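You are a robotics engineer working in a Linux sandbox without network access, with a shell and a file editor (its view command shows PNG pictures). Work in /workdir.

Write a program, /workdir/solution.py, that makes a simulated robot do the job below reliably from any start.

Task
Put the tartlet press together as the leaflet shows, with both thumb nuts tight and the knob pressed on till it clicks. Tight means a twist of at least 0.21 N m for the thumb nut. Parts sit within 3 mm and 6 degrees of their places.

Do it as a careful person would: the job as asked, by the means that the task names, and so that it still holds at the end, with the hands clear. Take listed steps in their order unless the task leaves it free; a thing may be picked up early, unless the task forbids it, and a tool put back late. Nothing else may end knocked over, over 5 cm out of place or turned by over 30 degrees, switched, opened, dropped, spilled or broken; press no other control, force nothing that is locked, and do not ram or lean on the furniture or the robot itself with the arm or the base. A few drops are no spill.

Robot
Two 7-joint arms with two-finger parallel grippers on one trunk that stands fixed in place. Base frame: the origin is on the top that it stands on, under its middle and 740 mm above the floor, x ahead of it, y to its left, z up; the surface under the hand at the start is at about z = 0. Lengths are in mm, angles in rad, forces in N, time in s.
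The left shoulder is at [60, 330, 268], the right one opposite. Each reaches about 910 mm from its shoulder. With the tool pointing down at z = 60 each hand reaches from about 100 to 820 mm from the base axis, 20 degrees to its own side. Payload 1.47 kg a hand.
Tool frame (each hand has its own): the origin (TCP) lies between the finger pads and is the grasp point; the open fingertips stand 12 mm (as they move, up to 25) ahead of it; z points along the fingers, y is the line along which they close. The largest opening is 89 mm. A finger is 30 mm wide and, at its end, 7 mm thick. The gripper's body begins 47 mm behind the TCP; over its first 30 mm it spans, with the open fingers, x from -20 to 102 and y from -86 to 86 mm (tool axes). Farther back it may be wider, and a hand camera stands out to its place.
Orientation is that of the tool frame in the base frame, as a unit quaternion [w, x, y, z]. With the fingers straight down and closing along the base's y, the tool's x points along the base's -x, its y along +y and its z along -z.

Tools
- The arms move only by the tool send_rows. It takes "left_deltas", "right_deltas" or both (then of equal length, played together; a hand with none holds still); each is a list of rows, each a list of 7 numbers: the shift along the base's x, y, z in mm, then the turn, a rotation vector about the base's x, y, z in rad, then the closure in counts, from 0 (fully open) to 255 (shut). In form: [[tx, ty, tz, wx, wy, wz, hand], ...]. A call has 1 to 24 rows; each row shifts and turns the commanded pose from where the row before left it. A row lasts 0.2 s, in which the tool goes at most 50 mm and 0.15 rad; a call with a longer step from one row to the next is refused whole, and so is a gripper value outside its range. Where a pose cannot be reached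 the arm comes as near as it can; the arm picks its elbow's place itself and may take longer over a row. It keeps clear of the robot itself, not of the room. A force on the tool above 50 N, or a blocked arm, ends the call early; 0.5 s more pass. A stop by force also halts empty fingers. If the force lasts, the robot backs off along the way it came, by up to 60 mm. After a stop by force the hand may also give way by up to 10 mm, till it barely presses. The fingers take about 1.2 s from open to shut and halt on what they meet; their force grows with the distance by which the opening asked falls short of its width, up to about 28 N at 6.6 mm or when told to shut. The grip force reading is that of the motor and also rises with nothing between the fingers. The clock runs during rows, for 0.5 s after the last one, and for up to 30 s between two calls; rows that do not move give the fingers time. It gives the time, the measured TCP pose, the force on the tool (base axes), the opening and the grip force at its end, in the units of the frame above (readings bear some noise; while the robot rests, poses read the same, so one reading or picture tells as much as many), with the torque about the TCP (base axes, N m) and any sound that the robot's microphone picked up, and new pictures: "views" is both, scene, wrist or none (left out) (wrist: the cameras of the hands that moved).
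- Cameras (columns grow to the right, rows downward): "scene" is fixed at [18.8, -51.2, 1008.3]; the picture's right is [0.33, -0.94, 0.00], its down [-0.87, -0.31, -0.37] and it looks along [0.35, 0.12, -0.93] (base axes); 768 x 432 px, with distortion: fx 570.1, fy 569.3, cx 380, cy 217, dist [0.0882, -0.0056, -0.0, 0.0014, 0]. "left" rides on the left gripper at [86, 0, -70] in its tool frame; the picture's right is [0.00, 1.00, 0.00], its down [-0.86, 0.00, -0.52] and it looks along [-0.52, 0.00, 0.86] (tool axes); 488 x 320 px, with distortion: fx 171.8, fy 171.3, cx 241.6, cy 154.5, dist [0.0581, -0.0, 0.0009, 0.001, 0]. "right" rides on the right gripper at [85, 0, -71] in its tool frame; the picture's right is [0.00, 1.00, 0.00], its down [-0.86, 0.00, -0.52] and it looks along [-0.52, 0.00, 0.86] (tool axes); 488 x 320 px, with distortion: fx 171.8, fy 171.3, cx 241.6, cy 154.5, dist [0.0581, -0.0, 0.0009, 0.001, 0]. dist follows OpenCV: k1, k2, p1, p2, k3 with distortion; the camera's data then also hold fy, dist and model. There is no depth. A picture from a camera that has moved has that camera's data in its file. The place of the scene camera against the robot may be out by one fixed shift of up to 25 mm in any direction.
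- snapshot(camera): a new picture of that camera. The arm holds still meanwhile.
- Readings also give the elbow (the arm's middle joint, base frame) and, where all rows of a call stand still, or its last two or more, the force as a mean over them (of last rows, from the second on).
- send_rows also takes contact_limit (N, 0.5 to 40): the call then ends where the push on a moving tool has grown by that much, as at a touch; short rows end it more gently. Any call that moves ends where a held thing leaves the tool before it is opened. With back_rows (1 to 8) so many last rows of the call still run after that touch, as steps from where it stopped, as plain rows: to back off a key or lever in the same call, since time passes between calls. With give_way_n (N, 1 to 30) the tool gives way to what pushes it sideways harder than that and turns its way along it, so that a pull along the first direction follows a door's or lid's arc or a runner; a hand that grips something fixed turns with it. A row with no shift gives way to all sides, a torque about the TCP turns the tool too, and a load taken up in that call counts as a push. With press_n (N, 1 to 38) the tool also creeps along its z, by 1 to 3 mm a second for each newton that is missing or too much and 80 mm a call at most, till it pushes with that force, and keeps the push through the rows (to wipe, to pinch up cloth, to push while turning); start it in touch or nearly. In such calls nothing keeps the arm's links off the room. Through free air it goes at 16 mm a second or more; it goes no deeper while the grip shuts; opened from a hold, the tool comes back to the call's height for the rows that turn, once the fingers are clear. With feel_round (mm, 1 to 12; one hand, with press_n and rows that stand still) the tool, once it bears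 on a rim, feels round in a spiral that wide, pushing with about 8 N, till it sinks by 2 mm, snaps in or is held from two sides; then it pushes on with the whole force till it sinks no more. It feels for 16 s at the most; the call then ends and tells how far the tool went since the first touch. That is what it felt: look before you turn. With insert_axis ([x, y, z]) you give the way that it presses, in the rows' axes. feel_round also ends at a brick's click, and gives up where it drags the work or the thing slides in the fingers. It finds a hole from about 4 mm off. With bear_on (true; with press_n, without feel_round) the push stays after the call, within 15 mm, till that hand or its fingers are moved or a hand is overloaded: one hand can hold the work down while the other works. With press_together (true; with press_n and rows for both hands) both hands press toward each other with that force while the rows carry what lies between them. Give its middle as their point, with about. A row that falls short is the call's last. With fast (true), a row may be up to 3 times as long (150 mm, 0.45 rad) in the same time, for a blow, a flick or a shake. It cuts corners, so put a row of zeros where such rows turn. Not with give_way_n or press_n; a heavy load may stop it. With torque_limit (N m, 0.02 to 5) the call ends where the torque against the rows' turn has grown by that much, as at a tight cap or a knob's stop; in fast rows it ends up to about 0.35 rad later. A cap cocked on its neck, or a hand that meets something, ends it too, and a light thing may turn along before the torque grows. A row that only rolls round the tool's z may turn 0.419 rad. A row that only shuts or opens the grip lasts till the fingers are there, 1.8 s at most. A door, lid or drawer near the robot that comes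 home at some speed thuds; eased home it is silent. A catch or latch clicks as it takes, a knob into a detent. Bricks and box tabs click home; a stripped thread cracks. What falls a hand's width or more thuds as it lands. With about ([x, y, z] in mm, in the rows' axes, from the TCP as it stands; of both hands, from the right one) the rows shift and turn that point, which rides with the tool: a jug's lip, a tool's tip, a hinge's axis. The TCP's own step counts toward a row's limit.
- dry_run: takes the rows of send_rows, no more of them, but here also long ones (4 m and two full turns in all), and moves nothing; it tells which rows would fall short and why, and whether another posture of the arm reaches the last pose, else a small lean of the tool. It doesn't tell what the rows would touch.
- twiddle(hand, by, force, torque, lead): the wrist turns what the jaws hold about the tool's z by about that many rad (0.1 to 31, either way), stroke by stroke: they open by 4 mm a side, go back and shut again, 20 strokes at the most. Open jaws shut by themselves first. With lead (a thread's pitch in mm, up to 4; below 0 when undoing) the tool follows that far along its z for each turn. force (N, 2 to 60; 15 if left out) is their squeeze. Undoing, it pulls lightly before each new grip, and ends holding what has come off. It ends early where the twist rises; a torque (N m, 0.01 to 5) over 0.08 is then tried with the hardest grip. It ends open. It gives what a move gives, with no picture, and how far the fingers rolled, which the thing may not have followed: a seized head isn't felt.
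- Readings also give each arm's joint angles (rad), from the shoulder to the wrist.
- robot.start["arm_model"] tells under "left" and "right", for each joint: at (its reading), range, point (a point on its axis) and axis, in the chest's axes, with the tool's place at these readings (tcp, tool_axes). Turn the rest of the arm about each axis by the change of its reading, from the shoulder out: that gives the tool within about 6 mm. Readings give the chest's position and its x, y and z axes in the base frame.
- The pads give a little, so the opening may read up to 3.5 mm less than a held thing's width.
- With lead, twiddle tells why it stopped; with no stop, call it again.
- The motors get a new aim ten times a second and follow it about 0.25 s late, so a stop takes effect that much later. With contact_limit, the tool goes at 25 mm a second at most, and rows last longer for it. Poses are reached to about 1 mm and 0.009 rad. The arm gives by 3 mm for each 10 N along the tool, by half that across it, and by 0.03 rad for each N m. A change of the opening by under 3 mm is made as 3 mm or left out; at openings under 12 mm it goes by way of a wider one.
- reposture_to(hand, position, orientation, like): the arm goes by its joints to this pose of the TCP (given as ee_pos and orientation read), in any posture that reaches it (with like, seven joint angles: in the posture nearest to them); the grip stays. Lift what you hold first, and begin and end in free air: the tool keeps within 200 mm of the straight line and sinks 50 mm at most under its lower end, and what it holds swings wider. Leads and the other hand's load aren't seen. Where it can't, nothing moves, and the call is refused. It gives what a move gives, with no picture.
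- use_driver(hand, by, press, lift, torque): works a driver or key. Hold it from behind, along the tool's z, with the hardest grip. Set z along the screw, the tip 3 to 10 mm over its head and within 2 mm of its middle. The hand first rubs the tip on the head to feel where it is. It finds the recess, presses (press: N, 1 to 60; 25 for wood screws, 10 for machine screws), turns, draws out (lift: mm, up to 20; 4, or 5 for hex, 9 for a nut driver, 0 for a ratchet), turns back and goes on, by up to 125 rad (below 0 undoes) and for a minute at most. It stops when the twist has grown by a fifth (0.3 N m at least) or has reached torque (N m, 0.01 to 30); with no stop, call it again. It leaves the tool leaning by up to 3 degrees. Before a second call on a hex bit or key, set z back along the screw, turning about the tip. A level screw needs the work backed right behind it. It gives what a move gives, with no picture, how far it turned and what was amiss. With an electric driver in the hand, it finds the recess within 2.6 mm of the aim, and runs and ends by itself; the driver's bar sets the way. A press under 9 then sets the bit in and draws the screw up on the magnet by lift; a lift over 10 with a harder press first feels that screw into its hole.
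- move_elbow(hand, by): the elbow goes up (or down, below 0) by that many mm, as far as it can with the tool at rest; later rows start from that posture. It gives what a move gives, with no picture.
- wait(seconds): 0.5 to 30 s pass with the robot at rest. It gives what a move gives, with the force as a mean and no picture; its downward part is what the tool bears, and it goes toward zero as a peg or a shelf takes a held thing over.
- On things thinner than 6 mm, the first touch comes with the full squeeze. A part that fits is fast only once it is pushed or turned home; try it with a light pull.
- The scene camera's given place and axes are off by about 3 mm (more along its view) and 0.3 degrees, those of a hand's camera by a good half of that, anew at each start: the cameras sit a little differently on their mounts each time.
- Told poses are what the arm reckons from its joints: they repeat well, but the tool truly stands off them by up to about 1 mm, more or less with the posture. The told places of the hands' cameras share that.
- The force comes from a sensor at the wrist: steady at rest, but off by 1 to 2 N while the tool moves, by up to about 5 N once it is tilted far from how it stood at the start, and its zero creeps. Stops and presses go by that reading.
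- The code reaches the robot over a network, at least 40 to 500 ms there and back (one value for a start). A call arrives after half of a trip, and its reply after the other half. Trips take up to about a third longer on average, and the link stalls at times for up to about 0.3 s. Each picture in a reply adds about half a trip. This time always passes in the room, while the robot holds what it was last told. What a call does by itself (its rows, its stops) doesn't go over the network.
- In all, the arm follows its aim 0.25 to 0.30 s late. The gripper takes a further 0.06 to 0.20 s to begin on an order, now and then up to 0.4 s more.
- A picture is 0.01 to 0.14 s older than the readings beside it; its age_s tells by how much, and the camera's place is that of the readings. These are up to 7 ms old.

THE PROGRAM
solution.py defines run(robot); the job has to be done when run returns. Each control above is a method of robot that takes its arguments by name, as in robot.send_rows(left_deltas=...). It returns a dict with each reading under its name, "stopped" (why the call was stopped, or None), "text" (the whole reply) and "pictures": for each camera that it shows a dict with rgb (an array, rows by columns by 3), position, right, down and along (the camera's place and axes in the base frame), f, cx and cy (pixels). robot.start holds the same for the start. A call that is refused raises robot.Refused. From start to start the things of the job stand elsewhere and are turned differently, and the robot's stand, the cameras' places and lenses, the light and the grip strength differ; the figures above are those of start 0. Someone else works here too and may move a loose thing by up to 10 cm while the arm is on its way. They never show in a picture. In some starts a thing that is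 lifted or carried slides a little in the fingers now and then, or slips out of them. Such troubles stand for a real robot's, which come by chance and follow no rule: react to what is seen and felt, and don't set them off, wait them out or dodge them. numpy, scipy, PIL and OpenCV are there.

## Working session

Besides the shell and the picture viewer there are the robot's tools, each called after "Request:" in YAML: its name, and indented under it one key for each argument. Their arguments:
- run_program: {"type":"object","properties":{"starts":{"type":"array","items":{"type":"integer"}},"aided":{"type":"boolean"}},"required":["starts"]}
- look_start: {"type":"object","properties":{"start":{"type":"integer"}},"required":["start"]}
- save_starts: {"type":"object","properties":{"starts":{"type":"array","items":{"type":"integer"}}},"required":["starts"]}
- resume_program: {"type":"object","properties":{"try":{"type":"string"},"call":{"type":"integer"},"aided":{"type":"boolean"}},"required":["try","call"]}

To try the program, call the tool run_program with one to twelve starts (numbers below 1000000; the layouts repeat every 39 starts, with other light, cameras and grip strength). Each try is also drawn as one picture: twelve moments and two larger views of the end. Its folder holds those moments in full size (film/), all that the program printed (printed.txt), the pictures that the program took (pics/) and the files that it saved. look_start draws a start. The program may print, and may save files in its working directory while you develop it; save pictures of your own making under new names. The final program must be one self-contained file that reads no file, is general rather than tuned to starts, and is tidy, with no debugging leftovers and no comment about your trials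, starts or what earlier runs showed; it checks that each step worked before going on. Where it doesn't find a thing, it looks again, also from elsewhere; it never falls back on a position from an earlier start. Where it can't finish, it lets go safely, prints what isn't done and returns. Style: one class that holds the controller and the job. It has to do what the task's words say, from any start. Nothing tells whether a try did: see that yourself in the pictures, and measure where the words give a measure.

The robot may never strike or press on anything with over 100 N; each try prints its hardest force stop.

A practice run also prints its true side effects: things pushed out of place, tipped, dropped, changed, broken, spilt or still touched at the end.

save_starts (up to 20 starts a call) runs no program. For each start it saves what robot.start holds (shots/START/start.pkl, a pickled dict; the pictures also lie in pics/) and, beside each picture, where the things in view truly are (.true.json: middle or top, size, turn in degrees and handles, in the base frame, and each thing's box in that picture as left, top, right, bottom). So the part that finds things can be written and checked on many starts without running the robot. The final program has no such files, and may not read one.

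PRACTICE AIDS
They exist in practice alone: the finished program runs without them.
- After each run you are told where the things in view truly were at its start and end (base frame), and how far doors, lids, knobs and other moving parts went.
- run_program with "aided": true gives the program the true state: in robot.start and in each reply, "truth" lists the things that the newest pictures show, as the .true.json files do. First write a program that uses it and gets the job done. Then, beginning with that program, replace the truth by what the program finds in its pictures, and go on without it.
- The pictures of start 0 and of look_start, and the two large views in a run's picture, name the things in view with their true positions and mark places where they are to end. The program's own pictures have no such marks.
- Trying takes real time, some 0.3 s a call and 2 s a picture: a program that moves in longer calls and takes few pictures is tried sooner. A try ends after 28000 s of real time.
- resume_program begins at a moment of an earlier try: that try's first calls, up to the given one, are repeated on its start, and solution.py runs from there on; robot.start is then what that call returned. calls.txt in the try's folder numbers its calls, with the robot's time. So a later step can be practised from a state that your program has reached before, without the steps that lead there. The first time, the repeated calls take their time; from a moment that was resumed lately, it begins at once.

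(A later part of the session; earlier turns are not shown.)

```bash
cd /workdir && cat dev/see.py dev/find.py
```

```text
# Pictures

HUES = dict(  # logarithms of red over green and of blue over green, less those of the table
    wood=(0, 0), grey=(-0.165, 0.27), red=(0.6, 0.23), pink=(0.27, 0.48), yellow=(0.07, -0.55), blue=(-0.48, 0.68), green=(-0.62, -0.07))
PAINTS = dict(base='red', die='blue', ring='pink', nut='yellow', bush='green')  # all else is grey
LIGHTNESS = dict(knob=(-9, -0.68), tin=(-0.85, -0.18), punch=(-0.15, 9))  # of their darker parts, in the same way
WOOD = np.array([0.19, -0.32, -0.43])  # the table against the hand's white shell
SHELL_ROW = 276  # from here down a hand's camera shows that shell


def view_of(picture, eye, woods):
    """A hand camera's picture made ready for use; `woods` are the hues that the table had in its earlier ones.

    The view's edges are the products of its gradients, at twice its size."""
    rgb = picture['rgb'].astype(np.float32)
    soft = cv2.GaussianBlur(rgb, (0, 0), 0.7)
    colour = np.log(soft + 6) @ np.float32([(1, 0, 0), (-1, -1, 1), (0, 1, 0)])
    wood = np.median(colour[-20:, 200:290], (0, 1)) + WOOD
    wood[:2] = np.median(woods or [wood[:2]], 0)
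    rgb, soft, colour = rgb[:SHELL_ROW], soft[:SHELL_ROW], colour[:SHELL_ROW]
    for _ in range(2):
        wood = np.median(np.vstack([colour[norm(colour[..., :2] - wood[:2], axis=-1) < 0.14], np.tile(wood, (1500, 1))]), 0)
    colour -= wood
    nearest = norm(colour[..., None, :2] - np.float32(list(HUES.values())), axis=-1).argmin(-1)
    opposed = cv2.resize(soft, None, fx=2, fy=2, interpolation=cv2.INTER_CUBIC) @ np.float32([(0.3, 1.5, 0), (0.4, -1.5, -1.5), (0.3, 0, 1.5)])
    light = cv2.resize(cv2.GaussianBlur(rgb.max(-1), (0, 0), 8) + 30, None, fx=2, fy=2)[..., None]
    across, down = (cv2.Sobel(opposed, -1, *order, scale=0.25) / light for order in ((1, 0), (0, 1)))
    matrix = np.array([(picture['f'], 0, picture['cx']), (0, picture['fy'], picture['cy']), (0, 0, 1)])
    axes, dist = np.array([picture['right'], picture['down'], picture['along']], float), np.array(picture['dist'], float)
    pixels = np.float32(np.indices(nearest.shape)[::-1]).reshape(2, -1).T
    rays = np.c_[cv2.undistortPoints(pixels[:, None], matrix, dist)[:, 0], np.ones(len(pixels))] @ axes
    return SimpleNamespace(eye=eye, axes=axes, matrix=matrix, dist=dist, rays=np.float32(rays / norm(rays, axis=1)[:, None]).reshape(rgb.shape),
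                           hues={name: nearest == k for k, name in enumerate(HUES)}, light=colour[..., 2], glare=soft[..., 1] > 235, wood=wood[:2], blockers=[],
                           edges=np.stack([(a * b).sum(-1) for a, b in ((across, across), (across, down), (down, down))], -1))


def project(view, points):
    """Pixels of points; those behind the camera come out far off the picture."""
    x, y, z = np.moveaxis((points - view.eye) @ view.axes.T, -1, 0)
    z = np.maximum(z, 0.2 * np.hypot(x, y) + 1e-6)
    x, y, (k1, k2, p1, p2, _) = x / z, y / z, view.dist
    r = x * x + y * y
    grown = 1 + r * k1 + np.minimum(r, 4) ** 2 * k2
    bent = np.stack([x * grown + 2 * p1 * x * y + p2 * (r + 2 * x * x), y * grown + 2 * p2 * x * y + p1 * (r + 2 * y * y)], -1)
    return bent * np.diag(view.matrix)[:2] + view.matrix[:2, 2]


def sample(image, pixels):
    """The image at pixels of shape (rows, columns, 2); zero off its edge."""
    return cv2.remap(image, np.float32(pixels), None, cv2.INTER_LINEAR)


def hidden(solids, eye, points):
    """Whether one of the solids lies between the eye and each point."""
    lines, blocked = points.reshape(-1, 3) - eye, np.zeros(points.shape[:-1], bool)
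    lengths = (lines * lines).sum(1)
    for s in solids:
        middle, k = s.centre - eye, s.rounded
        along = np.maximum(lines @ middle, 0)
        near = np.flatnonzero(middle @ middle - along * along / lengths < s.half @ s.half)
        start, way = -middle @ s.axes, lines[near] @ s.axes + 1e-9
        mid, reach = -start / way, s.half / np.abs(way)
        if k:
            square = (way[:, :k] ** 2).sum(1, keepdims=True)
            mid[:, :k] = -(way[:, :k] @ start[:k])[:, None] / square
            reach[:, :k] = np.sqrt(np.maximum(mid[:, :1] ** 2 - (start[:k] @ start[:k] - s.half[0] ** 2) / square, 0))
        blocked.flat[near] |= np.maximum((mid - reach).max(1), 0) < np.minimum((mid + reach).min(1), 1)
    return blocked


def edges_of(thing, eye, spacing):
    """Short stretches (n, 2, 3) of the creases and outlines of a thing that face the eye."""
    eye, stretches = (eye - thing.p) @ thing.R, []
    for piece in thing.pieces:
        radius, height = piece.outline.T[:, :, None, None]
        here = np.concatenate([radius * piece.plan + piece.at, height + 0 * piece.plan[:, :1]], -1)
        beside, slope = np.roll(here, -1, 1), np.diff(piece.outline, axis=0)
        normal = np.cross((beside - here)[:-1] + (beside - here)[1:], here[1:] - here[:-1])
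        front = (normal * (eye - here[:-1])).sum(-1) > 0
        sharp = np.abs(wrap(np.diff(np.arctan2(slope[:, 1], slope[:, 0]))))[:, None] > 1
        rim = (front[:-1] != front[1:]) | (front[1:] & sharp)
        side = (front != np.roll(front, 1, 1)) | (front & (slope[:, 1:] > 0) & (piece.plan is not CIRCLE))
        for a, b in (*zip(here[1:-1][rim], beside[1:-1][rim]), *zip(here[:-1][side], here[1:][side])):
            cuts = a + np.linspace(0, 1, int(norm(b - a) / spacing) + 2)[:, None] * (b - a)
            stretches.append(np.stack([cuts[:-1], cuts[1:]], 1))
    return thing.p + np.concatenate(stretches) @ thing.R.T


def edges_in(view, thing):
    """The edge points of a thing that show in a view, their normals and lengths there, and the share of them all that they are."""
    ends = edges_of(thing, view.eye, norm(thing.p - view.eye) / 50)
    ends = ends[~hidden(solids_of(thing, slim=True), view.eye, ends.mean(1))]
    points, pixels = ends.mean(1), project(view, ends)
    way = pixels[:, 1] - pixels[:, 0]
    length = norm(way, axis=1)
    shown = ((pixels > 2) & (pixels < np.array(view.light.shape[::-1]) - 3)).all((1, 2)) & (length > 1e-3)
    shown[shown] = ~hidden(view.blockers, view.eye, points[shown] + 0.004 * (view.eye - points[shown]))
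    return points[shown], way[shown, ::-1] * (1, -1) / length[shown, None], length[shown], shown.mean()


def displaced(thing, motion):
    return thing_at(thing.kind, thing.p + motion[:3], Rotation.from_rotvec(motion[3:]).as_matrix() @ thing.R, thing.pieces)


def align(views, thing, motions, stiffness=0.02):
    """Moves a thing till its edges lie on those of the views; gives it and how strong its edges are there (0 to 1).

    Each of the motions, a shift and a turn, is the most that it may be moved that way."""
    motions, spent, span = np.array(motions, float), 0, np.ones(len(motions))
    for _ in range(3):
        seen = [(view, *edges_in(view, thing)[:3]) for view in views]
        seen = [(view, project(view, points), points, normal, length) for view, points, normal, length in seen if len(points) > 5]
        if not seen:
            return thing, 0.0
        flows = [np.array([project(view, points + 0.05 * (m[:3] + np.cross(m[3:], points - thing.p))) - pixels for m in motions]) * 20
                 for view, pixels, points, _, _ in seen]
        counts = np.clip(np.max([norm(flow, axis=2).mean(1) for flow in flows], 0) * span, 4, (40, 22, 9, 4)[len(motions) - 1])
        trials = np.stack(np.meshgrid(*(np.linspace(-s, s, 2 * int(c) + 1) for s, c in zip(span, counts))), -1).reshape(-1, len(span))
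        score = 0
        for (view, pixels, _, normal, length), flow in zip(seen, flows):
            products = sample(view.edges, np.tensordot(np.float32(2 * trials), np.float32(flow), 1) + np.float32(2 * pixels + 0.5))
            weights = np.float32(np.c_[normal[:, 0] ** 2, 2 * normal.prod(1), normal[:, 1] ** 2])
            strength = np.sqrt(np.abs(np.einsum('knc,nc->kn', products, weights)))
            score = score + (strength / (strength + 0.06)) @ length
        score /= sum(length.sum() for *_, length in seen)
        best = np.argmax(score - stiffness * ((spent + trials) ** 2).sum(1))
        thing, spent, span = displaced(thing, trials[best] @ motions), spent + trials[best], 1.3 * span / counts
    return thing, score[best]


# Finding things

RESTS = dict(die=(0, 180, 90), tin=(0, 180), punch=(0, 92, 102), sleeve=(0, 90), nut=(0, 90), bush=(0, 180, 63, 90),
             ring=(0, 90), knob=(0, 180, 62), bridge=(0,), base=(0,))  # the tilts, in degrees, at which a thing can lie
CELL = 12.0
TABLE = np.stack(np.meshgrid(np.arange(-700, 1100, CELL), np.arange(-1100, 1100, CELL), 0.0, indexing='ij'), -1)[:, :, 0]


def paint_of(view, kind):
    """The pixels that have a kind's colour, in plain light, in a glare or in the shade."""
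    paint = view.hues[PAINTS.get(kind, 'grey')]
    return paint | {'base': view.hues['pink'], 'nut': view.glare, 'knob': view.light < -1.2}.get(kind, paint)


def covered(view, solids):
    """The pixels that show one of the solids, or nearly."""
    coarse = hidden(solids, view.eye, view.eye + 2000 * view.rays[::2, ::2])
    return ndimage.binary_dilation(coarse).repeat(2, 0).repeat(2, 1)


def silhouette(view, thing):
    """A box of the picture round a thing, and the pixels in it that show the thing and that show its paint."""
    solids = solids_of(thing, slim=True)
    pixels = project(view, np.concatenate([s.centre + (CORNERS * s.half) @ s.axes.T for s in solids]))[:, ::-1]
    low, high = np.clip([pixels.min(0) - 8, pixels.max(0) + 9], 0, view.light.shape).astype(int)
    box = np.s_[low[0]:high[0], low[1]:high[1]]
    points = view.eye + 2000 * view.rays[box]
    count = len(solids_of(thing_at(thing.kind, thing.p, thing.R, thing.pieces[:1]), slim=True))
    first, others = hidden(solids[:count], view.eye, points), hidden(solids[count:], view.eye, points)
    if not is_upright(thing):
        return box, first | others, first | others
    if thing.kind in ('sleeve', 'tin'):  # but for its top, upright steel mirrors the table
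        radius, height = thing.pieces[0].outline.max(0) - (0.4, 0)
        return box, first, hidden([solid(thing.p + height * thing.R[:, 2], (radius, radius, 0.2), thing.R, 2)], view.eye, points)
    return box, first | others, first & ~others


def likeness(view, thing):
    """The share of a thing that has its paint, the share round it that isn't wood, and how light its darker parts are."""
    box, whole, painted = silhouette(view, thing)
    rays, distance = view.rays[box], norm(middle_of(thing) - view.eye)
    painted[painted] = ~hidden(view.blockers, view.eye, view.eye + rays[painted] * (distance - 10))
    if painted.sum() < 6:
        return 0.0, 0.0, 0.0
    whole = ndimage.binary_dilation(whole, iterations=max(2, round(550 / distance)))
    rim = ndimage.binary_dilation(whole, iterations=3) & ~whole
    rim[rim] = ~hidden(view.blockers, view.eye, view.eye + rays[rim] * 2000)
    stray = (rim & ~view.hues['wood'][box]).sum() / (rim.sum() + 5)
    return paint_of(view, thing.kind)[box][painted].mean(), stray, np.percentile(view.light[box][painted], 25)


def placed(views, thing, reach):
    """A thing shifted on its floor by up to `reach` to where the views show it, with notes on how well they do.

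    Its match lies between 0 and 1. Its sureness is less where it doesn't stand out from the table, and its evidence
    grows with the length of the edges that it accounts for."""
    turn = UP * min(reach / 50, 0.25)
    motions = [(reach, 0, 0, 0, 0, 0), (0, reach, 0, 0, 0, 0), (*np.cross(turn, thing.p - middle_of(thing)), *turn)]
    thing, strength = align(views, thing, motions[:2] if is_spun(thing) else motions)
    (paint, stray, light), edges = np.mean([likeness(view, thing) for view in views], 0), [edges_in(view, thing) for view in views]
    return SimpleNamespace(thing=thing, match=strength * paint, sureness=strength * (paint - stray), light=light, shown=min(share for *_, share in edges),
                           evidence=max(strength - 0.35, 0) * (paint - stray) * sum(length.sum() for _, _, length, _ in edges))


def guesses(view, kind, rests, masked):
    """For each patch of a kind's paint, the poses at rest (floor, tilt) whose silhouettes are most like the patch."""
    paint = np.uint8(paint_of(view, kind) & ~masked)
    if kind == 'base':
        paint = cv2.morphologyEx(paint & view.hues['red'], cv2.MORPH_CLOSE, np.ones((35, 35))) & ~masked
    _, patches, sizes, centres = cv2.connectedComponentsWithStats(paint, connectivity=4)
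    for k in 1 + np.flatnonzero(sizes[1:, 4] >= 10):
        ray, area = view.rays[round(centres[k, 1]), round(centres[k, 0])], sizes[k, 4]
        if view.eye[2] > -800 * ray[2] or ray[2] > -0.35:
            continue
        for floor, tilt in rests:
            trials = []
            for yaw in YAWS if tilt else YAWS[:12]:
                thing = resting(thing_at(kind, (0, 0, 0), rot_z(yaw) @ rot_x(np.radians(tilt))), floor)
                centre = thing.p + 80 * UP if (kind, tilt) == ('sleeve', 0) else middle_of(thing)
                drop = centre[2] - view.eye[2]
                thing.p += view.eye + ray / ray[2] * drop - centre
                box, _, painted = silhouette(view, thing)
                painted &= ~masked[box]
                if painted.any() and 0.3 < area / painted.sum() < 2.8:
                    way = view.rays[box][painted].mean(0)
                    thing.p += (ray / ray[2] - way / way[2]) * drop
                    box, _, painted = silhouette(view, thing)
                    common = (patches[box][painted] == k).sum()
                    trials.append((common / (area + (painted & ~masked[box]).sum() - common), thing))
                if is_spun(thing) or not trials:
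                    break
            yield from (thing for share, thing in sorted(trials, key=lambda trial: -trial[0])[:4 if tilt else 1] if share > 0.35)


def ground_in(view, image, height=0.0):
    """An image of the view laid out over the table, at a height; zero where the view is too slant."""
    points = TABLE + height * UP
    steep = view.eye[2] - height > 0.33 * norm(points - view.eye, axis=-1)
    return sample(np.float32(image), project(view, points)) * steep


def wood_in(view):
    """The cells of the table that a view shows bare."""
    return ndimage.binary_opening(ground_in(view, view.hues['wood']) > 0.9, np.ones((4, 4)))


def find_sheet(views):
    """The leaflet's sheet, as printed paper that leans back from the wood in front of it; None if the views show none."""
    heights, evidence, counts = np.array([0, 15, 60, 110, 160]), 0, 0
    for view in views:
        ink = (view.hues['red'] | view.hues['pink']) & (cv2.blur(np.float32(view.hues['grey']), (25, 25)) > 0.4)
        paper = 0.25 + np.minimum(cv2.GaussianBlur(np.float32(ink), (0, 0), 14) * 25, 0.75)
        free = ~covered(view, view.robot)
        printed = np.where(cv2.medianBlur(np.uint8(view.hues['wood']), 9), -1, paper) * free
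        evidence = evidence + np.array([ground_in(view, printed, z) for z in heights])
        counts = counts + np.array([ground_in(view, free, z) for z in heights])
        view.blockers = view.robot
    layers = np.pad(evidence / np.maximum(counts, 1), ((0, 0), (25, 25), (25, 25)))
    marks = [(0, x, -22, -1 / 25) for x in np.linspace(-195, 195, 9)]  # layer, place and weight
    for layer, y in enumerate(heights[1:] * np.tan(SHEET_LEAN), 1):
        marks += [(layer, x, y, 1 / 75) for x in np.linspace(-195, 195, 9)] + [(layer, x, y, -1 / 50) for x in (-228, 228)]
    marks, (rows, columns), best, sheet = np.array(marks), TABLE.shape[:2], 0.58, None
    for yaw in np.arange(0, 2 * np.pi, 0.05):
        offsets = 25 + np.round(marks[:, 1:3] @ rot_z(yaw)[:2, :2].T / CELL).astype(int)
        score = sum(weight * layers[int(layer), i:i + rows, j:j + columns] for (layer, _, _, weight), (i, j) in zip(marks, offsets))
        if score.max() > best:
            best, sheet = score.max(), thing_at('sheet', TABLE.reshape(-1, 3)[score.argmax()], rot_z(yaw) @ rot_x(-SHEET_LEAN))
    if sheet:
        sheet, strength = align(views, sheet, [(25, 0, 0, 0, 0, 0), (0, 25, 0, 0, 0, 0), (0, 0, 0, 0, 0, 0.1)])
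        if strength > 0.56:
            return sheet
    return None
```

```bash
cd /workdir && sed -n 1,380p dev/job.py
```

```text
# The job

SLEEVES = ('sleeve 1', 'sleeve 2')
STEPS = ('die', 'tin', 'punch', *SLEEVES, 'bridge', 'nut 1', 'nut 2', 'bush', 'ring', 'knob')
SOUGHT = ('base', *(name for name in STEPS if name not in SLEEVES), *SLEEVES)  # what is found first can't be taken for a sleeve
FITS = {  # width at the grip, height of the fingertips on the part, of its foot where it first meets the press and when home
    kind: SimpleNamespace(width=width, tip=tip, entry=entry, home=home) for kind, (width, tip, entry, home) in dict(
        die=(58, 9, 28, 21), tin=(54, 14.5, 46, 33), punch=(10, 72, 56, 35), sleeve=(19.4, 52, 134, 21),
        bridge=(34, 2.5, 153, 101), nut=(28.4, 2.5, 134, 117), bush=(30, 13.5, 153, 105), ring=(24, 2.5, 153, 128.5),
        knob=(42, 14, 153, 139)).items()}
PARKED = np.array([0, -0.3, 0, 0.6, 0, 0.9, 0])
LEANS = (-0.62, 1.1)  # how far a hand can lean near the table
CAMERA = np.array([85.0, 0.0, -70.0])  # about where a hand's camera sits, in the tool frame
MIDDLE = np.array([320.0, 0.0, 0.0])  # of the room that both hands work in
OPEN = 88.8
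RACK_TOP = 12.0
NUT_TWIST = 0.3
SURE = 0.35


def kind_of(name):
    return name.split()[0]


def tool_for(held, p, R):
    """The tool pose that brings a held part to the pose (p, R)."""
    axes = R @ held.R.T
    return p - axes @ held.p, axes


def above(floor, p, R, width):
    """Tool positions, raised where the fingertips would touch the floor."""
    lowest = p[:, 2] + R[:, 2, 2] * fingertip(width) - 15 * np.abs(R[:, 2, 0])
    return p + np.maximum(floor + 2.5 - lowest, 0)[:, None] * UP


def grasp_poses(part, yaw, lean):
    """Tool poses that have a part's axis between the pads."""
    fit, R = FITS[part.kind], pointing_down(yaw, lean)
    pad = np.c_[-np.clip(20 * lean, -8, 8), 0 * lean, np.full(len(lean), fingertip(fit.width) - 4)]
    return above(floor_of(part), part.p + part.R[:, 2] * (fit.tip + 4) - apply(R, pad), R, fit.width), R


def gripped(part, p, R):
    """A part in the frame of the tool at (p, R), once the pads have squared it up."""
    axis = R.T @ part.R[:, 2]
    return thing_at(part.kind, R.T @ (part.p - p) * (1, 0, 1), rot_y(np.arctan2(axis[0], axis[2])))


def plain_hold(kind):
    """A part in the frame of a tool that has taken it straight from above."""
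    part = thing_at(kind, (0, 0, 0))
    (p,), (R,) = grasp_poses(part, np.zeros(1), np.zeros(1))
    return gripped(part, p, R)


def lean_for(held):
    """The lean of the hand at which a held part is upright."""
    return wrap(np.pi - np.arctan2(held.R[0, 2], held.R[2, 2]))


def opening_for(kind):
    return max(FITS[kind].width + 18, 36)


def has_moved(thing, before, by):
    return norm(thing.p - before.p) > by or norm(thing.R - before.R) > by / 60


class PressBuilder:
    """Finds the parts, plans the arms' moves round them and fits one part after the other."""

    def __init__(self, robot):
        self.robot, self.readings = robot, robot.start
        self.random = np.random.default_rng(0)
        self.hand, self.step, self.troubles = 'left', STEPS[0], 0
        self.closure = {hand: 0 for hand in SIDE}
        self.mounts = {hand: [] for hand in SIDE}  # measures of where each camera sits on its hand
        self.woods = {hand: [] for hand in SIDE}  # measures of the table's hue in each camera
        self.things = {}  # what stands on the table, by name
        self.lost = set()  # the names of the things that have to be searched for
        self.fitted = []  # the names of the parts on the press
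        self.fast = set()  # the nuts that are tight and the knob once it has clicked
        self.held = None  # the part in the fingers, in the tool frame
        self.sheet = None  # the front of the leaflet
        self.bare = np.zeros(TABLE.shape[:2], bool)  # where the table's wood has been seen
        self.bounds = []  # solids that stand for the wall and for what hasn't been seen yet
        self.dead_ends = set()  # a part's name with a hand that found no way to its place
        self.clicked = self.slid = False

    # Moving

    def reading(self, name, hand=None):
        return np.array(self.readings[f'{hand or self.hand}_{name}'], float)

    def pose(self, hand=None):
        w, x, y, z = self.reading('orientation', hand)
        return self.reading('ee_pos', hand), Rotation.from_quat([x, y, z, w]).as_matrix()

    def command(self, control, **arguments):
        """Calls a control of the robot and tells whether it ended at a limit that was asked for."""
        self.readings = control(**arguments)
        stopped = self.readings['stopped'] or ''
        self.clicked |= 'snap' in str(self.readings.get('heard'))
        if self.held and ('left the tool' in stopped or self.reading('gripper_width') < FITS[self.held.kind].width - 3.5):
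            self.held = None
            self.lost.add(self.step)
            raise RuntimeError('the part slipped out of the fingers')
        if stopped and 'asked' not in stopped and 'feel_round' not in arguments:
            raise RuntimeError(stopped)
        return bool(stopped)

    def rows(self, count, shift=(0, 0, 0), turn=(0, 0, 0), **options):
        """Sends `count` like rows; tells whether a limit ended them."""
        row = [*map(float, shift), *map(float, turn), self.closure[self.hand]]
        for done in range(0, count, 24):
            if self.command(self.robot.send_rows, **{f'{self.hand}_deltas': [row] * min(24, count - done)}, **options):
                return True
        return False

    def move(self, p, R=None, step=40.0, **options):
        """Takes the tool straight to a pose; tells whether a limit ended the move."""
        here, axes = self.pose()
        turn = np.zeros(3) if R is None else Rotation.from_matrix(R @ axes.T).as_rotvec()
        count = int(max(1, np.ceil(norm(p - here) / step), np.ceil(norm(turn) / 0.12)))
        return self.rows(count, (p - here) / count, turn / count, **options)

    def settle(self, p, R):
        """Takes the tool to a pose and corrects what it falls short by."""
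        for _ in range(3):
            self.move(p, R, step=25)
            here, axes = self.pose()
            if norm(here - p) < 0.45 and norm(axes - R) < 0.009:
                break
        if norm(here - p) > 2.5:
            raise RuntimeError('the arm fell short of its aim')

    def lower_to(self, p, R=None):
        if self.move(p, R, step=5, contact_limit=4):
            raise RuntimeError('the fingers met something on their way down')

    def rise(self, height):
        """Lifts the TCP straight up to a height, gently at first."""
        distance = height - self.pose()[0][2]
        if distance > 1:
            steps = np.diff(np.minimum([0, 4, 12, 30, *range(60, int(distance) + 41, 40)], distance))
            rows = [[0, 0, float(step), 0, 0, 0, self.closure[self.hand]] for step in steps if step > 0]
            self.command(self.robot.send_rows, **{f'{self.hand}_deltas': rows})

    def get_clear(self):
        self.rise(min(self.pose()[0][2] + 130, 240))

    def grip(self, opening):
        self.closure[self.hand] = int(np.clip(round((OPEN - opening) / 0.35), 0, 255))
        self.rows(1)

    def let_go(self):
        opening, self.held = FITS[self.held.kind].width + 11, None
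        self.grip(opening)

    # The room as it is known

    def on_press(self, name, height=None, base=None):
        """A part as it sits on the press, or with its foot at another height."""
        base, kind = base or self.things['base'], kind_of(name)
        x = {'1': POST_X, '2': -POST_X}.get(name[-1], 0)
        return thing_at(kind, base.p + base.R @ (x, 0, FITS[kind].home if height is None else height), base.R)

    def whole(self, thing):
        """A thing with all that is fitted to it."""
        return joined(thing, [self.on_press(name, base=thing) for name in self.fitted]) if thing.kind == 'base' else thing

    def in_hand(self):
        """The held part in the base frame."""
        p, R = self.pose()
        return thing_at(self.held.kind, p + R @ self.held.p, R @ self.held.R)

    def scenery(self, *without):
        """The solids of all that stands on the table, but for the things named."""
        things = [thing for name, thing in self.things.items() if name not in without]
        things += [self.on_press(name) for name in self.fitted if name not in without and 'base' not in without]
        return [s for thing in things for s in solids_of(thing)] + ([leaflet_behind(self.sheet)] if self.sheet else [])

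    def tool_balls(self, hand):
        balls = hand_balls(self.reading('gripper_width', hand))
        return np.vstack([balls, balls_of(self.held)]) if self.held and hand == self.hand else balls

    def arm_solids(self, hand, q):
        centres, radii, _ = arm_balls(hand, q, self.tool_balls(hand))
        return [solid(c, (r, r, r), rounded=3, pad=BODY_MARGIN) for c, r in zip(centres, radii) if r > 12]

    def obstacles(self, hand, without=None, other_parked=False):
        """All that an arm has to keep clear of, but for the part named."""
        other, solids = OTHER[hand], TRUNK + self.bounds + self.scenery(without)
        if other_parked:
            return solids + [pillar(*SHOULDER[other][:2], 60, 220, 900, BODY_MARGIN)]
        return solids + self.arm_solids(other, self.reading('joint angles', other))

    def fence(self):
        """Solids that hold the wall, which is behind the leaflet, beyond the table's wood and clear of the arms as they started."""
        arms = [arm_balls(hand, np.array(self.robot.start[f'{hand}_joint angles']), hand_balls(OPEN)) for hand in SIDE]
        points = np.vstack([TABLE[self.bare], *SHOULDER.values(), *(arm[0] for arm in arms)])
        radii = np.r_[np.zeros(self.bare.sum()), 190, 190, np.concatenate([arm[1] for arm in arms])]
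        ways = rot_z(YAWS)
        if self.sheet:
            ways = rot_z(heading(self.sheet.R[:, 1]) + np.linspace(-0.44, 0.44, 7))
        return [solid(axes[:, 0] * ((points @ axes[:, 0] + radii).max() + 300) + 700 * UP, (300, 2000, 900), axes, pad=10) for axes in ways]

    def free_spots(self, radius):
        """Bare places on the table, those in easy reach of both arms first."""
        spots = TABLE[::4, ::4][ndimage.distance_transform_edt(self.bare)[::4, ::4] * CELL > 0.6 * radius]
        spots = spots[gaps(self.obstacles(self.hand, other_parked=True), spots + 20 * UP, radius) > 0]
        return spots[np.argsort(norm(spots - MIDDLE, axis=1))]

    # Getting the arms about

    def travel(self, hand, goal):
        """Takes an arm to a posture by a clear way; tells whether there was one."""
        for piece in (1.1, 0.6, 0.3):
            q = self.reading('joint angles', hand)
            path = route(hand, q, goal, self.tool_balls(hand), self.obstacles(hand), self.random)
            if path is None:
                return False
            stops = [stop for a, b in zip([q] + path, path)
                     for stop in np.linspace(a, b, int((np.abs(b - a) * (1, 1, 1, 1, 1, 1, 0.35)).max() / piece) + 2)[1:]]
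            try:
                if all(self.reposture(hand, stop) for stop in stops):
                    return True
            except self.robot.Refused:
                continue
        return False

    def reposture(self, hand, q):
        p, R = link_frames(hand, q)[7]
        self.command(self.robot.reposture_to, hand=hand, position=p.tolist(), like=q.tolist(),
                     orientation=np.roll(Rotation.from_matrix(R).as_quat(), 1).tolist())
        return np.abs(self.reading('joint angles', hand) - q).max() < 0.35

    def park(self, hand, plans=()):
        """Stands an arm upright, out of the way of the other arm's best plan; tells whether it could."""
        q, solids = self.reading('joint angles', hand), self.obstacles(hand)
        goals = np.tile(PARKED, (29, 1))
        goals[:, 0], goals[:, 6] = np.linspace(-2.8, 2.8, 29), np.clip(q[6], -2.5, 2.5)
        goals = np.vstack([goals, q]) if self.pose(hand)[0][2] > 950 else goals
        if plans:
            plan = min(plans, key=lambda plan: plan.cost)
            solids += [s for posture in (plan.q, plan.top) for s in self.arm_solids(plan.hand, posture)]
        gap = arm_clearance(hand, goals, self.tool_balls(hand), solids)
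        cost = np.abs(goals - q).max(1) + np.abs(goals[:, 0] - q[0]) - np.minimum(gap, 50) / 6
        return any((goal == q).all() or self.travel(hand, goal) for goal in goals[np.argsort(cost)[:4]])

    def go_to_start_of(self, plans):
        """Goes to the upper end of the best of a hand's approaches that can be got to; gives that approach, or None."""
        if not plans or not self.park(OTHER[plans[0].hand], plans):
            return None
        self.hand = hand = plans[0].hand
        tops, q = np.array([plan.top for plan in plans]), self.reading('joint angles')
        gap = arm_clearance(hand, tops, self.tool_balls(hand), self.obstacles(hand))
        cost = np.array([plan.cost for plan in plans]) + norm((tops - q) * JOINT_SWEEP, axis=1) / 700 + 10 * (gap < 0)
        side = rot_z(self.random.uniform(0, 2 * np.pi))[:, 0]  # after a trouble, the hand comes from another side
        cost += min(self.troubles, 3) / 2 * np.array([plan.R[:, 0] @ side for plan in plans])
        for _ in range(5):
            best = cost.argmin()
            if self.travel(hand, tops[best]) and self.can_descend(plans[best].rise):
                return plans[best]
            cost[np.abs(tops - tops[best]).max(1) < 0.6] += 20
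        return None

    def can_descend(self, distance):
        rows = [[0, 0, -float(distance) / 4, 0, 0, 0, self.closure[self.hand]]] * 4
        return not distance or 'fall short' not in self.robot.dry_run(**{f'{self.hand}_deltas': rows})['text']

    def by_cost(self, choices):
        """The hands' sets of approaches that aren't empty, the best first; a change of hands costs a little."""
        return sorted(filter(None, choices), key=lambda plans: min(plan.cost for plan in plans) + 1.2 * (plans[0].hand != self.hand))

    # Looking

    def look(self, hand=None, picture=None):
        """The view from a hand's camera. Its open fingers, which are in the picture, tell where it sits on the hand."""
        hand = hand or self.hand
        p, R = self.pose(hand)
        view = view_of(picture or self.robot.snapshot(camera=hand)['pictures'][hand], p + R @ CAMERA, self.woods[hand])
        self.woods[hand].append(view.wood)
        if self.reading('gripper_width', hand) > OPEN - 0.5:
            fingers = align([view], thing_at('fingers', p, R), np.c_[R.T * 8, np.zeros((3, 3))])[0]
            self.mounts[hand].append(CAMERA + R.T @ (p - fingers.p))
        view.eye = p + R @ np.median(self.mounts[hand] or [CAMERA], 0)
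        arms = [arm_balls(arm, self.reading('joint angles', arm), hand_balls(self.reading('gripper_width', arm))) for arm in SIDE]
        view.robot = TRUNK + [solid(c, (r, r, r), rounded=3) for centres, radii, _ in arms for c, r in zip(centres, radii)
                              if norm(c - view.eye) > r + 22]
        self.bare |= wood_in(view)
        if self.held:
            self.follow_held(view)
            view.robot += solids_of(self.in_hand())
        return view

    def follow_held(self, view):
        """Notes how the part in the fingers has slid or tipped."""
        (p, R), part, view.blockers = self.pose(), self.in_hand(), view.robot
        tip = 0.1 * R[:, 1]
        motions = [(*R[:, 0] * 3, 0, 0, 0), (*R[:, 2] * 11, 0, 0, 0), (*np.cross(tip, part.p - p - 18 * R[:, 2]), *tip)]
        seen, strength = align([view], part, motions, 0.06)
        if strength > 0.45 and has_moved(seen, part, 2.2):
            self.held = gripped(seen, p, R)

    def look_round(self, place, height, spread, count):
        """Views from look-outs on a spiral round a place, with the camera turned toward it."""
        for k in range(count):
            away = 2.4 * k + self.random.uniform(-0.4, 0.4)
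            p = np.r_[place[:2], height] + rot_z(away)[:, 0] * spread * np.sqrt(k + 0.5)
            R = pointing_down(away + np.pi + np.linspace(-1.2, 1.2, 7), 0.4)
            choices = (approaches(hand, np.tile(p, (7, 1)), R, OPEN, self.obstacles(hand, other_parked=True), 0, 0)
                       for hand in ([self.hand] if self.held else SIDE))
            if any(self.go_to_start_of(plans) for plans in self.by_cost(choices)[:1]):
                if not self.held:
                    self.grip(OPEN)
                yield self.look()

    def finds(self, view, name, rests):
        """All that looks like a thing at one of its rests (floor, tilt) in a view."""
        kind, view.blockers = kind_of(name), view.robot + self.scenery(name)
        low, high = LIGHTNESS.get(kind, (-9, 9))
        found = (placed([view], self.whole(thing), 14) for thing in guesses(view, kind, rests, covered(view, view.robot + self.scenery(name, 'rack'))))
        return [find for find in found if find.shown > 0.75 and find.sureness > SURE + 0.05
                and (low < find.light < high or (find.thing.kind == 'tin' and find.thing.R[2, 2] < 0))]

    def note(self, name, thing, view):
        """Keeps a thing's pose; the press keeps its ends."""
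        flipped = name == 'base' and name in self.things and thing.R[:, 0] @ self.things[name].R[:, 0] < 0
        self.things[name] = thing_at(thing.kind, thing.p, thing.R @ HALF_TURN if flipped else thing.R)
        self.things[name].seen_from = norm(thing.p - view.eye)

    def locate(self, name, view, least_shown):
        """Looks for a thing where it was and then for one standing elsewhere; gives False if it is gone from the view."""
        known, view.blockers = self.things.get(name), view.robot + self.scenery(name)
        if known:
            distance = norm(known.p - view.eye)
            if distance > 650 or edges_in(view, self.whole(known))[3] < least_shown:
                return True
            find = placed([view], self.whole(known), 10)
            if find.match > SURE:
                if distance < max(known.seen_from, 350):
                    self.note(name, find.thing, view)
                return True
            if not is_upright(known):
                return False
        finds = self.finds(view, name, [(known.p[2] if known else RACK_TOP * (name in SLEEVES), 0)])
        if finds:
            self.note(name, max(finds, key=lambda find: find.sureness).thing, view)
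        return bool(finds)

    def take_stock(self, view, but=None):
        """Corrects the places of the loose things that a view shows, and looks in it for those not yet found."""
        for name in SOUGHT:
            if name != but and name not in self.fitted:
                self.locate(name, view, 0.75)
        pair = [self.things[name] for name in SLEEVES if name in self.things and abs(self.things[name].p[2] - RACK_TOP) < 1]
        if len(pair) == 2:
            way = pair[0].p - pair[1].p
            if abs(norm(way) - 80) < 10:
                self.things['rack'] = thing_at('rack', pair[1].p * (1, 1, 0) + way / 2, rot_z(heading(way)))
            elif 'rack' not in self.things:
                for name in SLEEVES:
                    del self.things[name]

    def survey(self):
        """Looks about, with the hands kept high, till the leaflet and all the parts are found."""
        views = [self.look(hand, self.robot.start['pictures'][hand]) for hand in SIDE]
        for hand in SIDE:
            self.hand = hand
            self.rise(340)
            views.append(self.look())

        def all_found(new):
            self.sheet = find_sheet(views) or self.sheet
            self.bounds = self.fence() + [solid((0, 0, 0), (2000, 2000, 140 if self.sheet else 280), below=True)]
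            for view in new:
```

```bash
cd /workdir && sed -n 381,749p dev/job.py
```

```text
                self.take_stock(view)
            return self.sheet and all(name in self.things for name in (*SOUGHT, 'rack'))

        all_found(views)
        for hand in SIDE:
            if self.park(hand):
                self.look(hand)
        centre = self.things['base'].p if 'base' in self.things else MIDDLE
        for view in self.look_round(centre, 360, 140, 30):
            views = views[-11:] + [view]
            if all_found([view]) and len(views) > 5:
                break
        self.bounds = self.fence()
        missing = [name for name in SOUGHT if name not in self.things]
        if missing:
            raise RuntimeError(f'not found: {", ".join(missing)}')

    def search(self, name):
        """Finds a thing that is lost, and makes out from two more sides how it lies."""
        place = self.things[name].p if name in self.things else self.pose()[0]
        rests = [(floor, tilt) for tilt in RESTS[kind_of(name)] for floor in {0, RACK_TOP * (name in SLEEVES)}]
        for view in self.look_round(place, 300, 120, 24):
            if name != 'base' and self.is_home(name, view):
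                self.things.pop(name, None)
                self.lost.discard(name)
                return self.fitted.append(name)
            finds = self.finds(view, name, rests)
            if finds:
                break
        else:
            raise RuntimeError(f'the {name} was not found')
        views = [view]
        self.note(name, max(finds, key=lambda find: find.sureness).thing, view)
        for view in self.look_round(self.things[name].p, 300 if self.held else 190, 85, 8):
            more = self.finds(view, name, rests)
            views, finds = views + [view] * bool(more), finds + more
            if len(views) == 3:
                break
        best = max((placed(views[-2:], find.thing, 14) for find in finds), key=lambda find: find.evidence)
        if best.sureness < SURE:
            raise RuntimeError(f'the {name} could not be made out')
        self.note(name, best.thing, views[-1])
        self.lost.discard(name)

    def is_home(self, name, view):
        view.blockers = view.robot + self.scenery(name)
        find = placed([view], self.on_press(name), 3)
        return find.shown > 0.6 and find.sureness > 0.3

    def check(self, name, view, planned):
        """Makes sure that a thing is still about where it was planned for."""
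        if not self.locate(name, view, 0.1):
            self.lost.add(name)
            raise RuntimeError(f'the {name} is not where it was')
        if has_moved(self.things[name], planned, 12):
            raise RuntimeError(f'the {name} has moved')

    # Choosing grasps

    def grasp_plans(self, hand, name, part, leans=(0,), least=70):
        """Approaches for taking a part; one that has fallen over is best taken so that the hand can stand it up."""
        yaws = YAWS if is_spun(part) else heading(part.R[:, 0 if part.kind == 'bridge' else 2]) + np.array([0, np.pi])
        p, R = grasp_poses(part, *(a.ravel() for a in np.meshgrid(yaws, leans)))
        solids = self.obstacles(hand, name, other_parked=True)
        for aside in (0, 20, -20, 36, -36) if part.kind == 'bridge' else (0,):
            plans = approaches(hand, p + aside * part.R[:, 0], R, opening_for(part.kind), solids, least, 190)
            if plans:
                break
        for plan in plans:
            lean = lean_for(gripped(part, plan.p, plan.R))
            plan.cost += 15 * abs(lean - np.clip(lean, *LEANS)) + 2 * abs(plan.R[2, 0])
        return plans

    def fit_plans(self, hand, name, held):
        """Approaches for bringing a part home on the press."""
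        fit, home = FITS[held.kind], self.on_press(name)
        turns = home.R @ rot_z(np.array([0, np.pi])) if held.kind == 'bridge' else rot_z(YAWS)
        solids = self.obstacles(hand, name, other_parked=True)
        least = max(fit.entry + 18, 150) - fit.home
        plans = approaches(hand, *tool_for(held, home.p, turns), fit.width + 11, solids, least, least + 40)
        if held.kind == 'nut' and plans:
            spans = free_turn(hand, np.array([plan.q for plan in plans]), home.p, fit.width + 11, solids, -1)
            for plan, span in zip(plans, spans):
                plan.cost += 8 / (span + 0.4)
            plans = [plan for plan, span in zip(plans, spans) if span > 0.7]
        return plans

    def ways_to_fit(self, name):
        """The approaches of each hand that can fit a part; a hand that has found no way before is the last choice."""
        fits = {hand: self.fit_plans(hand, name, plain_hold(kind_of(name))) for hand in SIDE}
        fits = {hand: plans for hand, plans in fits.items() if plans}
        if not fits:
            raise RuntimeError('no hand reaches its place on the press')
        return {hand: plans for hand, plans in fits.items() if (name, hand) not in self.dead_ends} or fits

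    def ways_to_take(self, name):
        """Sets of grasps for a part, the best first: those from which a hand can go on to fit it, then any."""
        part, direct = self.things[name], []
        for hand, fits in self.ways_to_fit(name).items() if is_upright(part) else ():
            direct.append(self.grasp_plans(hand, name, part))
            for plan in direct[-1]:
                plan.cost += min(norm((plan.top - fit.top) * JOINT_SWEEP) / 700 + fit.cost for fit in fits)
        yield from self.by_cost(direct)
        for leans, least in (((-0.58, -0.3, 0, 0.3, 0.6, 0.95), 70), (np.arange(-0.75, 1.1, 0.15), 25)):
            yield from self.by_cost(self.grasp_plans(hand, name, part, leans, least) for hand in SIDE)

    # Handling the parts

    def take(self, name):
        """Takes a part off the table, looking at it again on the way down."""
        planned, fit = self.things[name], FITS[kind_of(name)]
        plan = next(filter(None, map(self.go_to_start_of, self.ways_to_take(name))), None)
        if not plan:
            self.lost.add(name)
            raise RuntimeError('no hand reaches the part')
        self.grip(opening_for(planned.kind))

        def grasp(height=0):
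            part = self.things[name]
            turn = part.R @ planned.R.T
            return part.p + turn @ (plan.p + height * UP - planned.p), turn @ plan.R

        view = self.look()
        self.take_stock(view, but=name)
        self.check(name, view, planned)
        if clearances(*(a[None] for a in grasp()), opening_for(planned.kind), self.scenery(name), plan.rise) < -1.5:
            raise RuntimeError('something is in the way of the hand')
        for _ in range(4):
            before = self.things[name]
            self.settle(*grasp(min(45, plan.rise)))
            self.check(name, self.look(), planned)
            if not has_moved(self.things[name], before, 3):
                break
        self.settle(*grasp(min(45, plan.rise)))
        self.lower_to(*grasp())
        self.check(name, self.look(), planned)
        self.settle(*grasp())
        self.grip(fit.width - 4.5 if planned.kind == 'tin' else 0)
        if abs(self.reading('gripper_width') - fit.width) > 2.5:
            self.grip(opening_for(planned.kind))
            self.lost.add(name)
            raise RuntimeError('the fingers did not close on the part')
        self.held = gripped(self.things.pop(name), *self.pose())
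        self.rise(plan.p[2] + plan.rise)

    def set_down(self, name):
        """Sets the held part down, as upright as can be, on a free spot from where a hand can take it to the press."""
        self.look()
        kind, lean = self.held.kind, lean_for(self.held)
        axes, solids = pointing_down(YAWS, np.clip(lean, *LEANS)), self.obstacles(self.hand, other_parked=True)
        hands = [hand for hand in SIDE if self.fit_plans(hand, name, plain_hold(kind)) and (name, hand) not in self.dead_ends]

        def poses(spot, R):
            part = resting(thing_at(kind, spot, R[0] @ self.held.R), 0)
            return above(0, part.p - R @ self.held.p, R, FITS[kind].width)

        for spot in self.free_spots(110 if kind == 'bridge' else 70)[:40]:
            plans = approaches(self.hand, poses(spot, axes), axes, FITS[kind].width + 11, solids, 70, 150)
            if plans and (not hands or any(self.grasp_plans(hand, name, thing_at(kind, spot)) for hand in hands)):
                plan = self.go_to_start_of(plans)
                if plan:
                    break
        else:
            raise RuntimeError('there is no free spot for the part')
        self.look()
        p, = poses(spot, plan.R[None])
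        self.move(p + 16 * UP, plan.R)
        self.move(p - 10 * UP, step=2, contact_limit=3)
        part = self.in_hand()
        self.things[name] = thing_at(kind, part.p * (1, 1, 0), rot_z(heading(part.R[:, 0])))
        if not is_upright(part) or abs(lean) > 0.7:
            self.lost.add(name)
        self.let_go()
        self.rise(plan.p[2] + plan.rise)

    def fit(self, name):
        """Brings the held part to its place on the press and lets it go; sets it down if it can't be fitted as it is held."""
        fit, planned = FITS[self.held.kind], self.things['base']
        if abs(lean_for(self.held)) > 0.2:
            return self.set_down(name)
        plan = self.go_to_start_of(self.fit_plans(self.hand, name, self.held))
        if not plan:
            self.dead_ends.add((name, self.hand))
            return self.set_down(name)
        axes = planned.R.T @ plan.R @ self.held.R

        def pose_at(height):
            return tool_for(self.held, self.on_press(name, height).p, self.things['base'].R @ axes)

        self.check('base', self.look(), planned)
        self.move(*pose_at(fit.entry + 9))
        self.check('base', self.look(), planned)
        self.settle(*pose_at(fit.entry + 5))
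        self.insert(fit)
        if name == 'die':
            self.make_room()
        self.fitted.append(name)
        if self.held.kind != 'nut':
            self.let_go()
        self.fasten(name)
        self.rise(plan.p[2] + plan.rise)

    def insert(self, fit):
        """Lowers the held part till it bears where it should, feeling round for the way in where it stops short."""
        kind, down = self.held.kind, dict(press_n=6, insert_axis=[0, 0, -1])
        end = POST_TOP - 2 if kind == 'nut' else fit.home
        # Where the part has slid up in the fingers, they bear first and it drops the rest of the way.
        drop = 0 if kind in ('nut', 'knob') else max(plain_hold(kind).p[2] - self.held.p[2], 0)
        self.move(self.pose()[0] - (self.in_hand().p[2] - max(min(fit.entry, POST_TOP) - 9, end - 6)) * UP, step=2.5, contact_limit=4)

        def short():
            return self.in_hand().p[2] - drop - end

        for _ in range(8):
            before = short()
            if before < (5 if kind == 'knob' else 3.2):
                return
            self.rows(int(min(before + drop, 70) / 3) + 3, give_way_n=2, **down)
            if short() > before - 1:
                self.rows(2, feel_round=5, **down)
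                if short() > before - 1:
                    break
        if short() > 9:  # less than that, with no way further in, is a part that has slid out in the fingers
            raise RuntimeError('the part does not go in')

    def make_room(self):
        """Slides the press a little, by the die in its seat, if a post is too near a column for a hand to work there."""
        base, start = self.things['base'], self.pose()[0]
        away = min(((self.on_press(post).p - shoulder) * (1, 1, 0) for post in SLEEVES for shoulder in SHOULDER.values()), key=norm)
        if norm(away) > 155 or self.slid:
            return
        others = np.vstack([balls_of(thing) for thing in self.things.values() if thing is not base])
        for shift in 46 * rot_z(np.array([0, 0.25, -0.25, 0.5, -0.5, 0.75, -0.75])) @ away / norm(away):
            if gaps(solids_of(thing_at('base', base.p + shift, base.R)), others[:, :3], others[:, 3]).min() > 4:
                self.slid = True
                for _ in range(2):
                    self.move(start + shift, step=3)
                base.p += (self.pose()[0] - start) * (1, 1, 0)
                return

    def fasten(self, name):
        if name == 'knob':
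            self.press_knob()
        elif kind_of(name) == 'nut':
            self.screw_down(name)

    def fasten_again(self, name):
        """Goes back to a nut or to the knob, which is on the press but not yet fast."""
        planned = self.things['base']
        plan = next(filter(None, map(self.go_to_start_of, self.by_cost(self.ways_to_fit(name).values()))), None)
        if not plan:
            raise RuntimeError('no hand finds a way to the press')
        self.grip(FITS[kind_of(name)].width + 11)
        self.check('base', self.look(), planned)
        p = plan.p + self.on_press(name).p - self.on_press(name, base=planned).p
        self.settle(p + 32 * UP, plan.R)
        if name != 'knob':
            self.lower_to(p + 3 * UP)
            self.grip(0)
            if self.reading('gripper_width') < FITS['nut'].width - 4:
                self.fitted.remove(name)
                self.lost.add(name)
                raise RuntimeError('the nut is not on its post')
        self.fasten(name)
        self.rise(plan.p[2] + plan.rise)

    def screw_down(self, name):
        """Turns the nut that is in the fingers, stroke by stroke, till it stands a firm twist; ends with them open."""
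        home, solids, opening = self.on_press(name).p, self.obstacles(self.hand, name), FITS['nut'].width + 10
        low = home + UP * (plain_hold('nut').p[2] + 3)
        self.held, turned = None, 0

        def swing(way, **options):
            angle = max(free_turn(self.hand, self.reading('joint angles')[None], home, opening, solids, way)[0], 0.1)
            count = int(np.ceil(angle / (0.4 if norm(self.pose()[1][:2, 2]) < 0.02 else 0.145) - 1e-6))
            return angle, self.rows(count, turn=way * UP * angle / count, **options)

        try:
            while turned < 75:
                if self.rows(5, turn=-UP * 0.02, torque_limit=NUT_TWIST):
                    return self.fast.add(name)
                angle, tight = swing(-1, torque_limit=NUT_TWIST, press_n=4, insert_axis=[0, 0, -1])
                if tight and self.rows(5, turn=-UP * 0.02, torque_limit=NUT_TWIST):
                    return self.fast.add(name)
                turned += max(angle, 0.9)
                self.grip(opening)
                swing(1)
                self.move(low, pointing_down(heading(self.pose()[1][:, 1]) + np.pi / 2), step=8)
                self.grip(0)
            raise RuntimeError('the nut does not get tight')
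        finally:
            self.grip(opening)

    def press_knob(self):
        """Pushes on the knob with the shut fingers, harder and harder till it clicks."""
        top = self.on_press('knob', FITS['knob'].home + 35 + fingertip(0)).p
        self.rise(top[2] + 18)
        self.grip(0)
        self.move(top + UP * 12)
        self.move(top - UP * 4, step=2, contact_limit=4)
        for force in (12, 18, 24, 30, 36):
            self.rows(4, press_n=force)
            if self.clicked:
                return self.fast.add('knob')
        raise RuntimeError('the knob does not click')

    # The steps

    def advance(self, name):
        """Does the next thing toward fitting a part; tells whether it is seen to be done."""
        if self.lost:
            self.search('base' if 'base' in self.lost else name)
        elif self.held:
            self.fit(name)
        elif name not in self.fitted:
            self.take(name)
        elif kind_of(name) in ('nut', 'knob') and name not in self.fast:
            self.fasten_again(name)
        else:
            view = self.look()
            self.check('base', view, self.things['base'])
            if self.is_home(name, view):
                return True
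            self.fitted.remove(name)
            self.lost.add(name)
        return False

    def do_step(self, name):
        self.step, self.troubles, clear = name, 0, True
        for _ in range(40):
            try:
                if not clear:
                    clear = True
                    self.get_clear()
                if self.advance(name):
                    return
            except (RuntimeError, self.robot.Refused) as trouble:
                print(f'{name}: {trouble}')
                self.troubles, clear = self.troubles + 1, False
                if self.troubles > 12:
                    break
        raise RuntimeError(f'the {name} could not be fitted')

    def withdraw(self):
        """Sets down what is still held and takes the hand away."""
        for _ in range(3):
            try:
                self.get_clear()
                if self.held:
                    self.set_down(self.step)
                self.park(self.hand)
                return
            except (RuntimeError, self.robot.Refused) as trouble:
                print(f'Withdrawing: {trouble}')
        if self.held:
            self.move(self.pose()[0] * (1, 1, 0), step=5, contact_limit=4)
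            self.let_go()
            self.get_clear()

    def run(self):
        done = 0
        try:
            self.survey()
            for name in STEPS:
                self.do_step(name)
                done += 1
        except (RuntimeError, self.robot.Refused) as trouble:
            print(f'Stopped: {trouble}. Not done: {", ".join(STEPS[done:])}.')
        self.withdraw()
```

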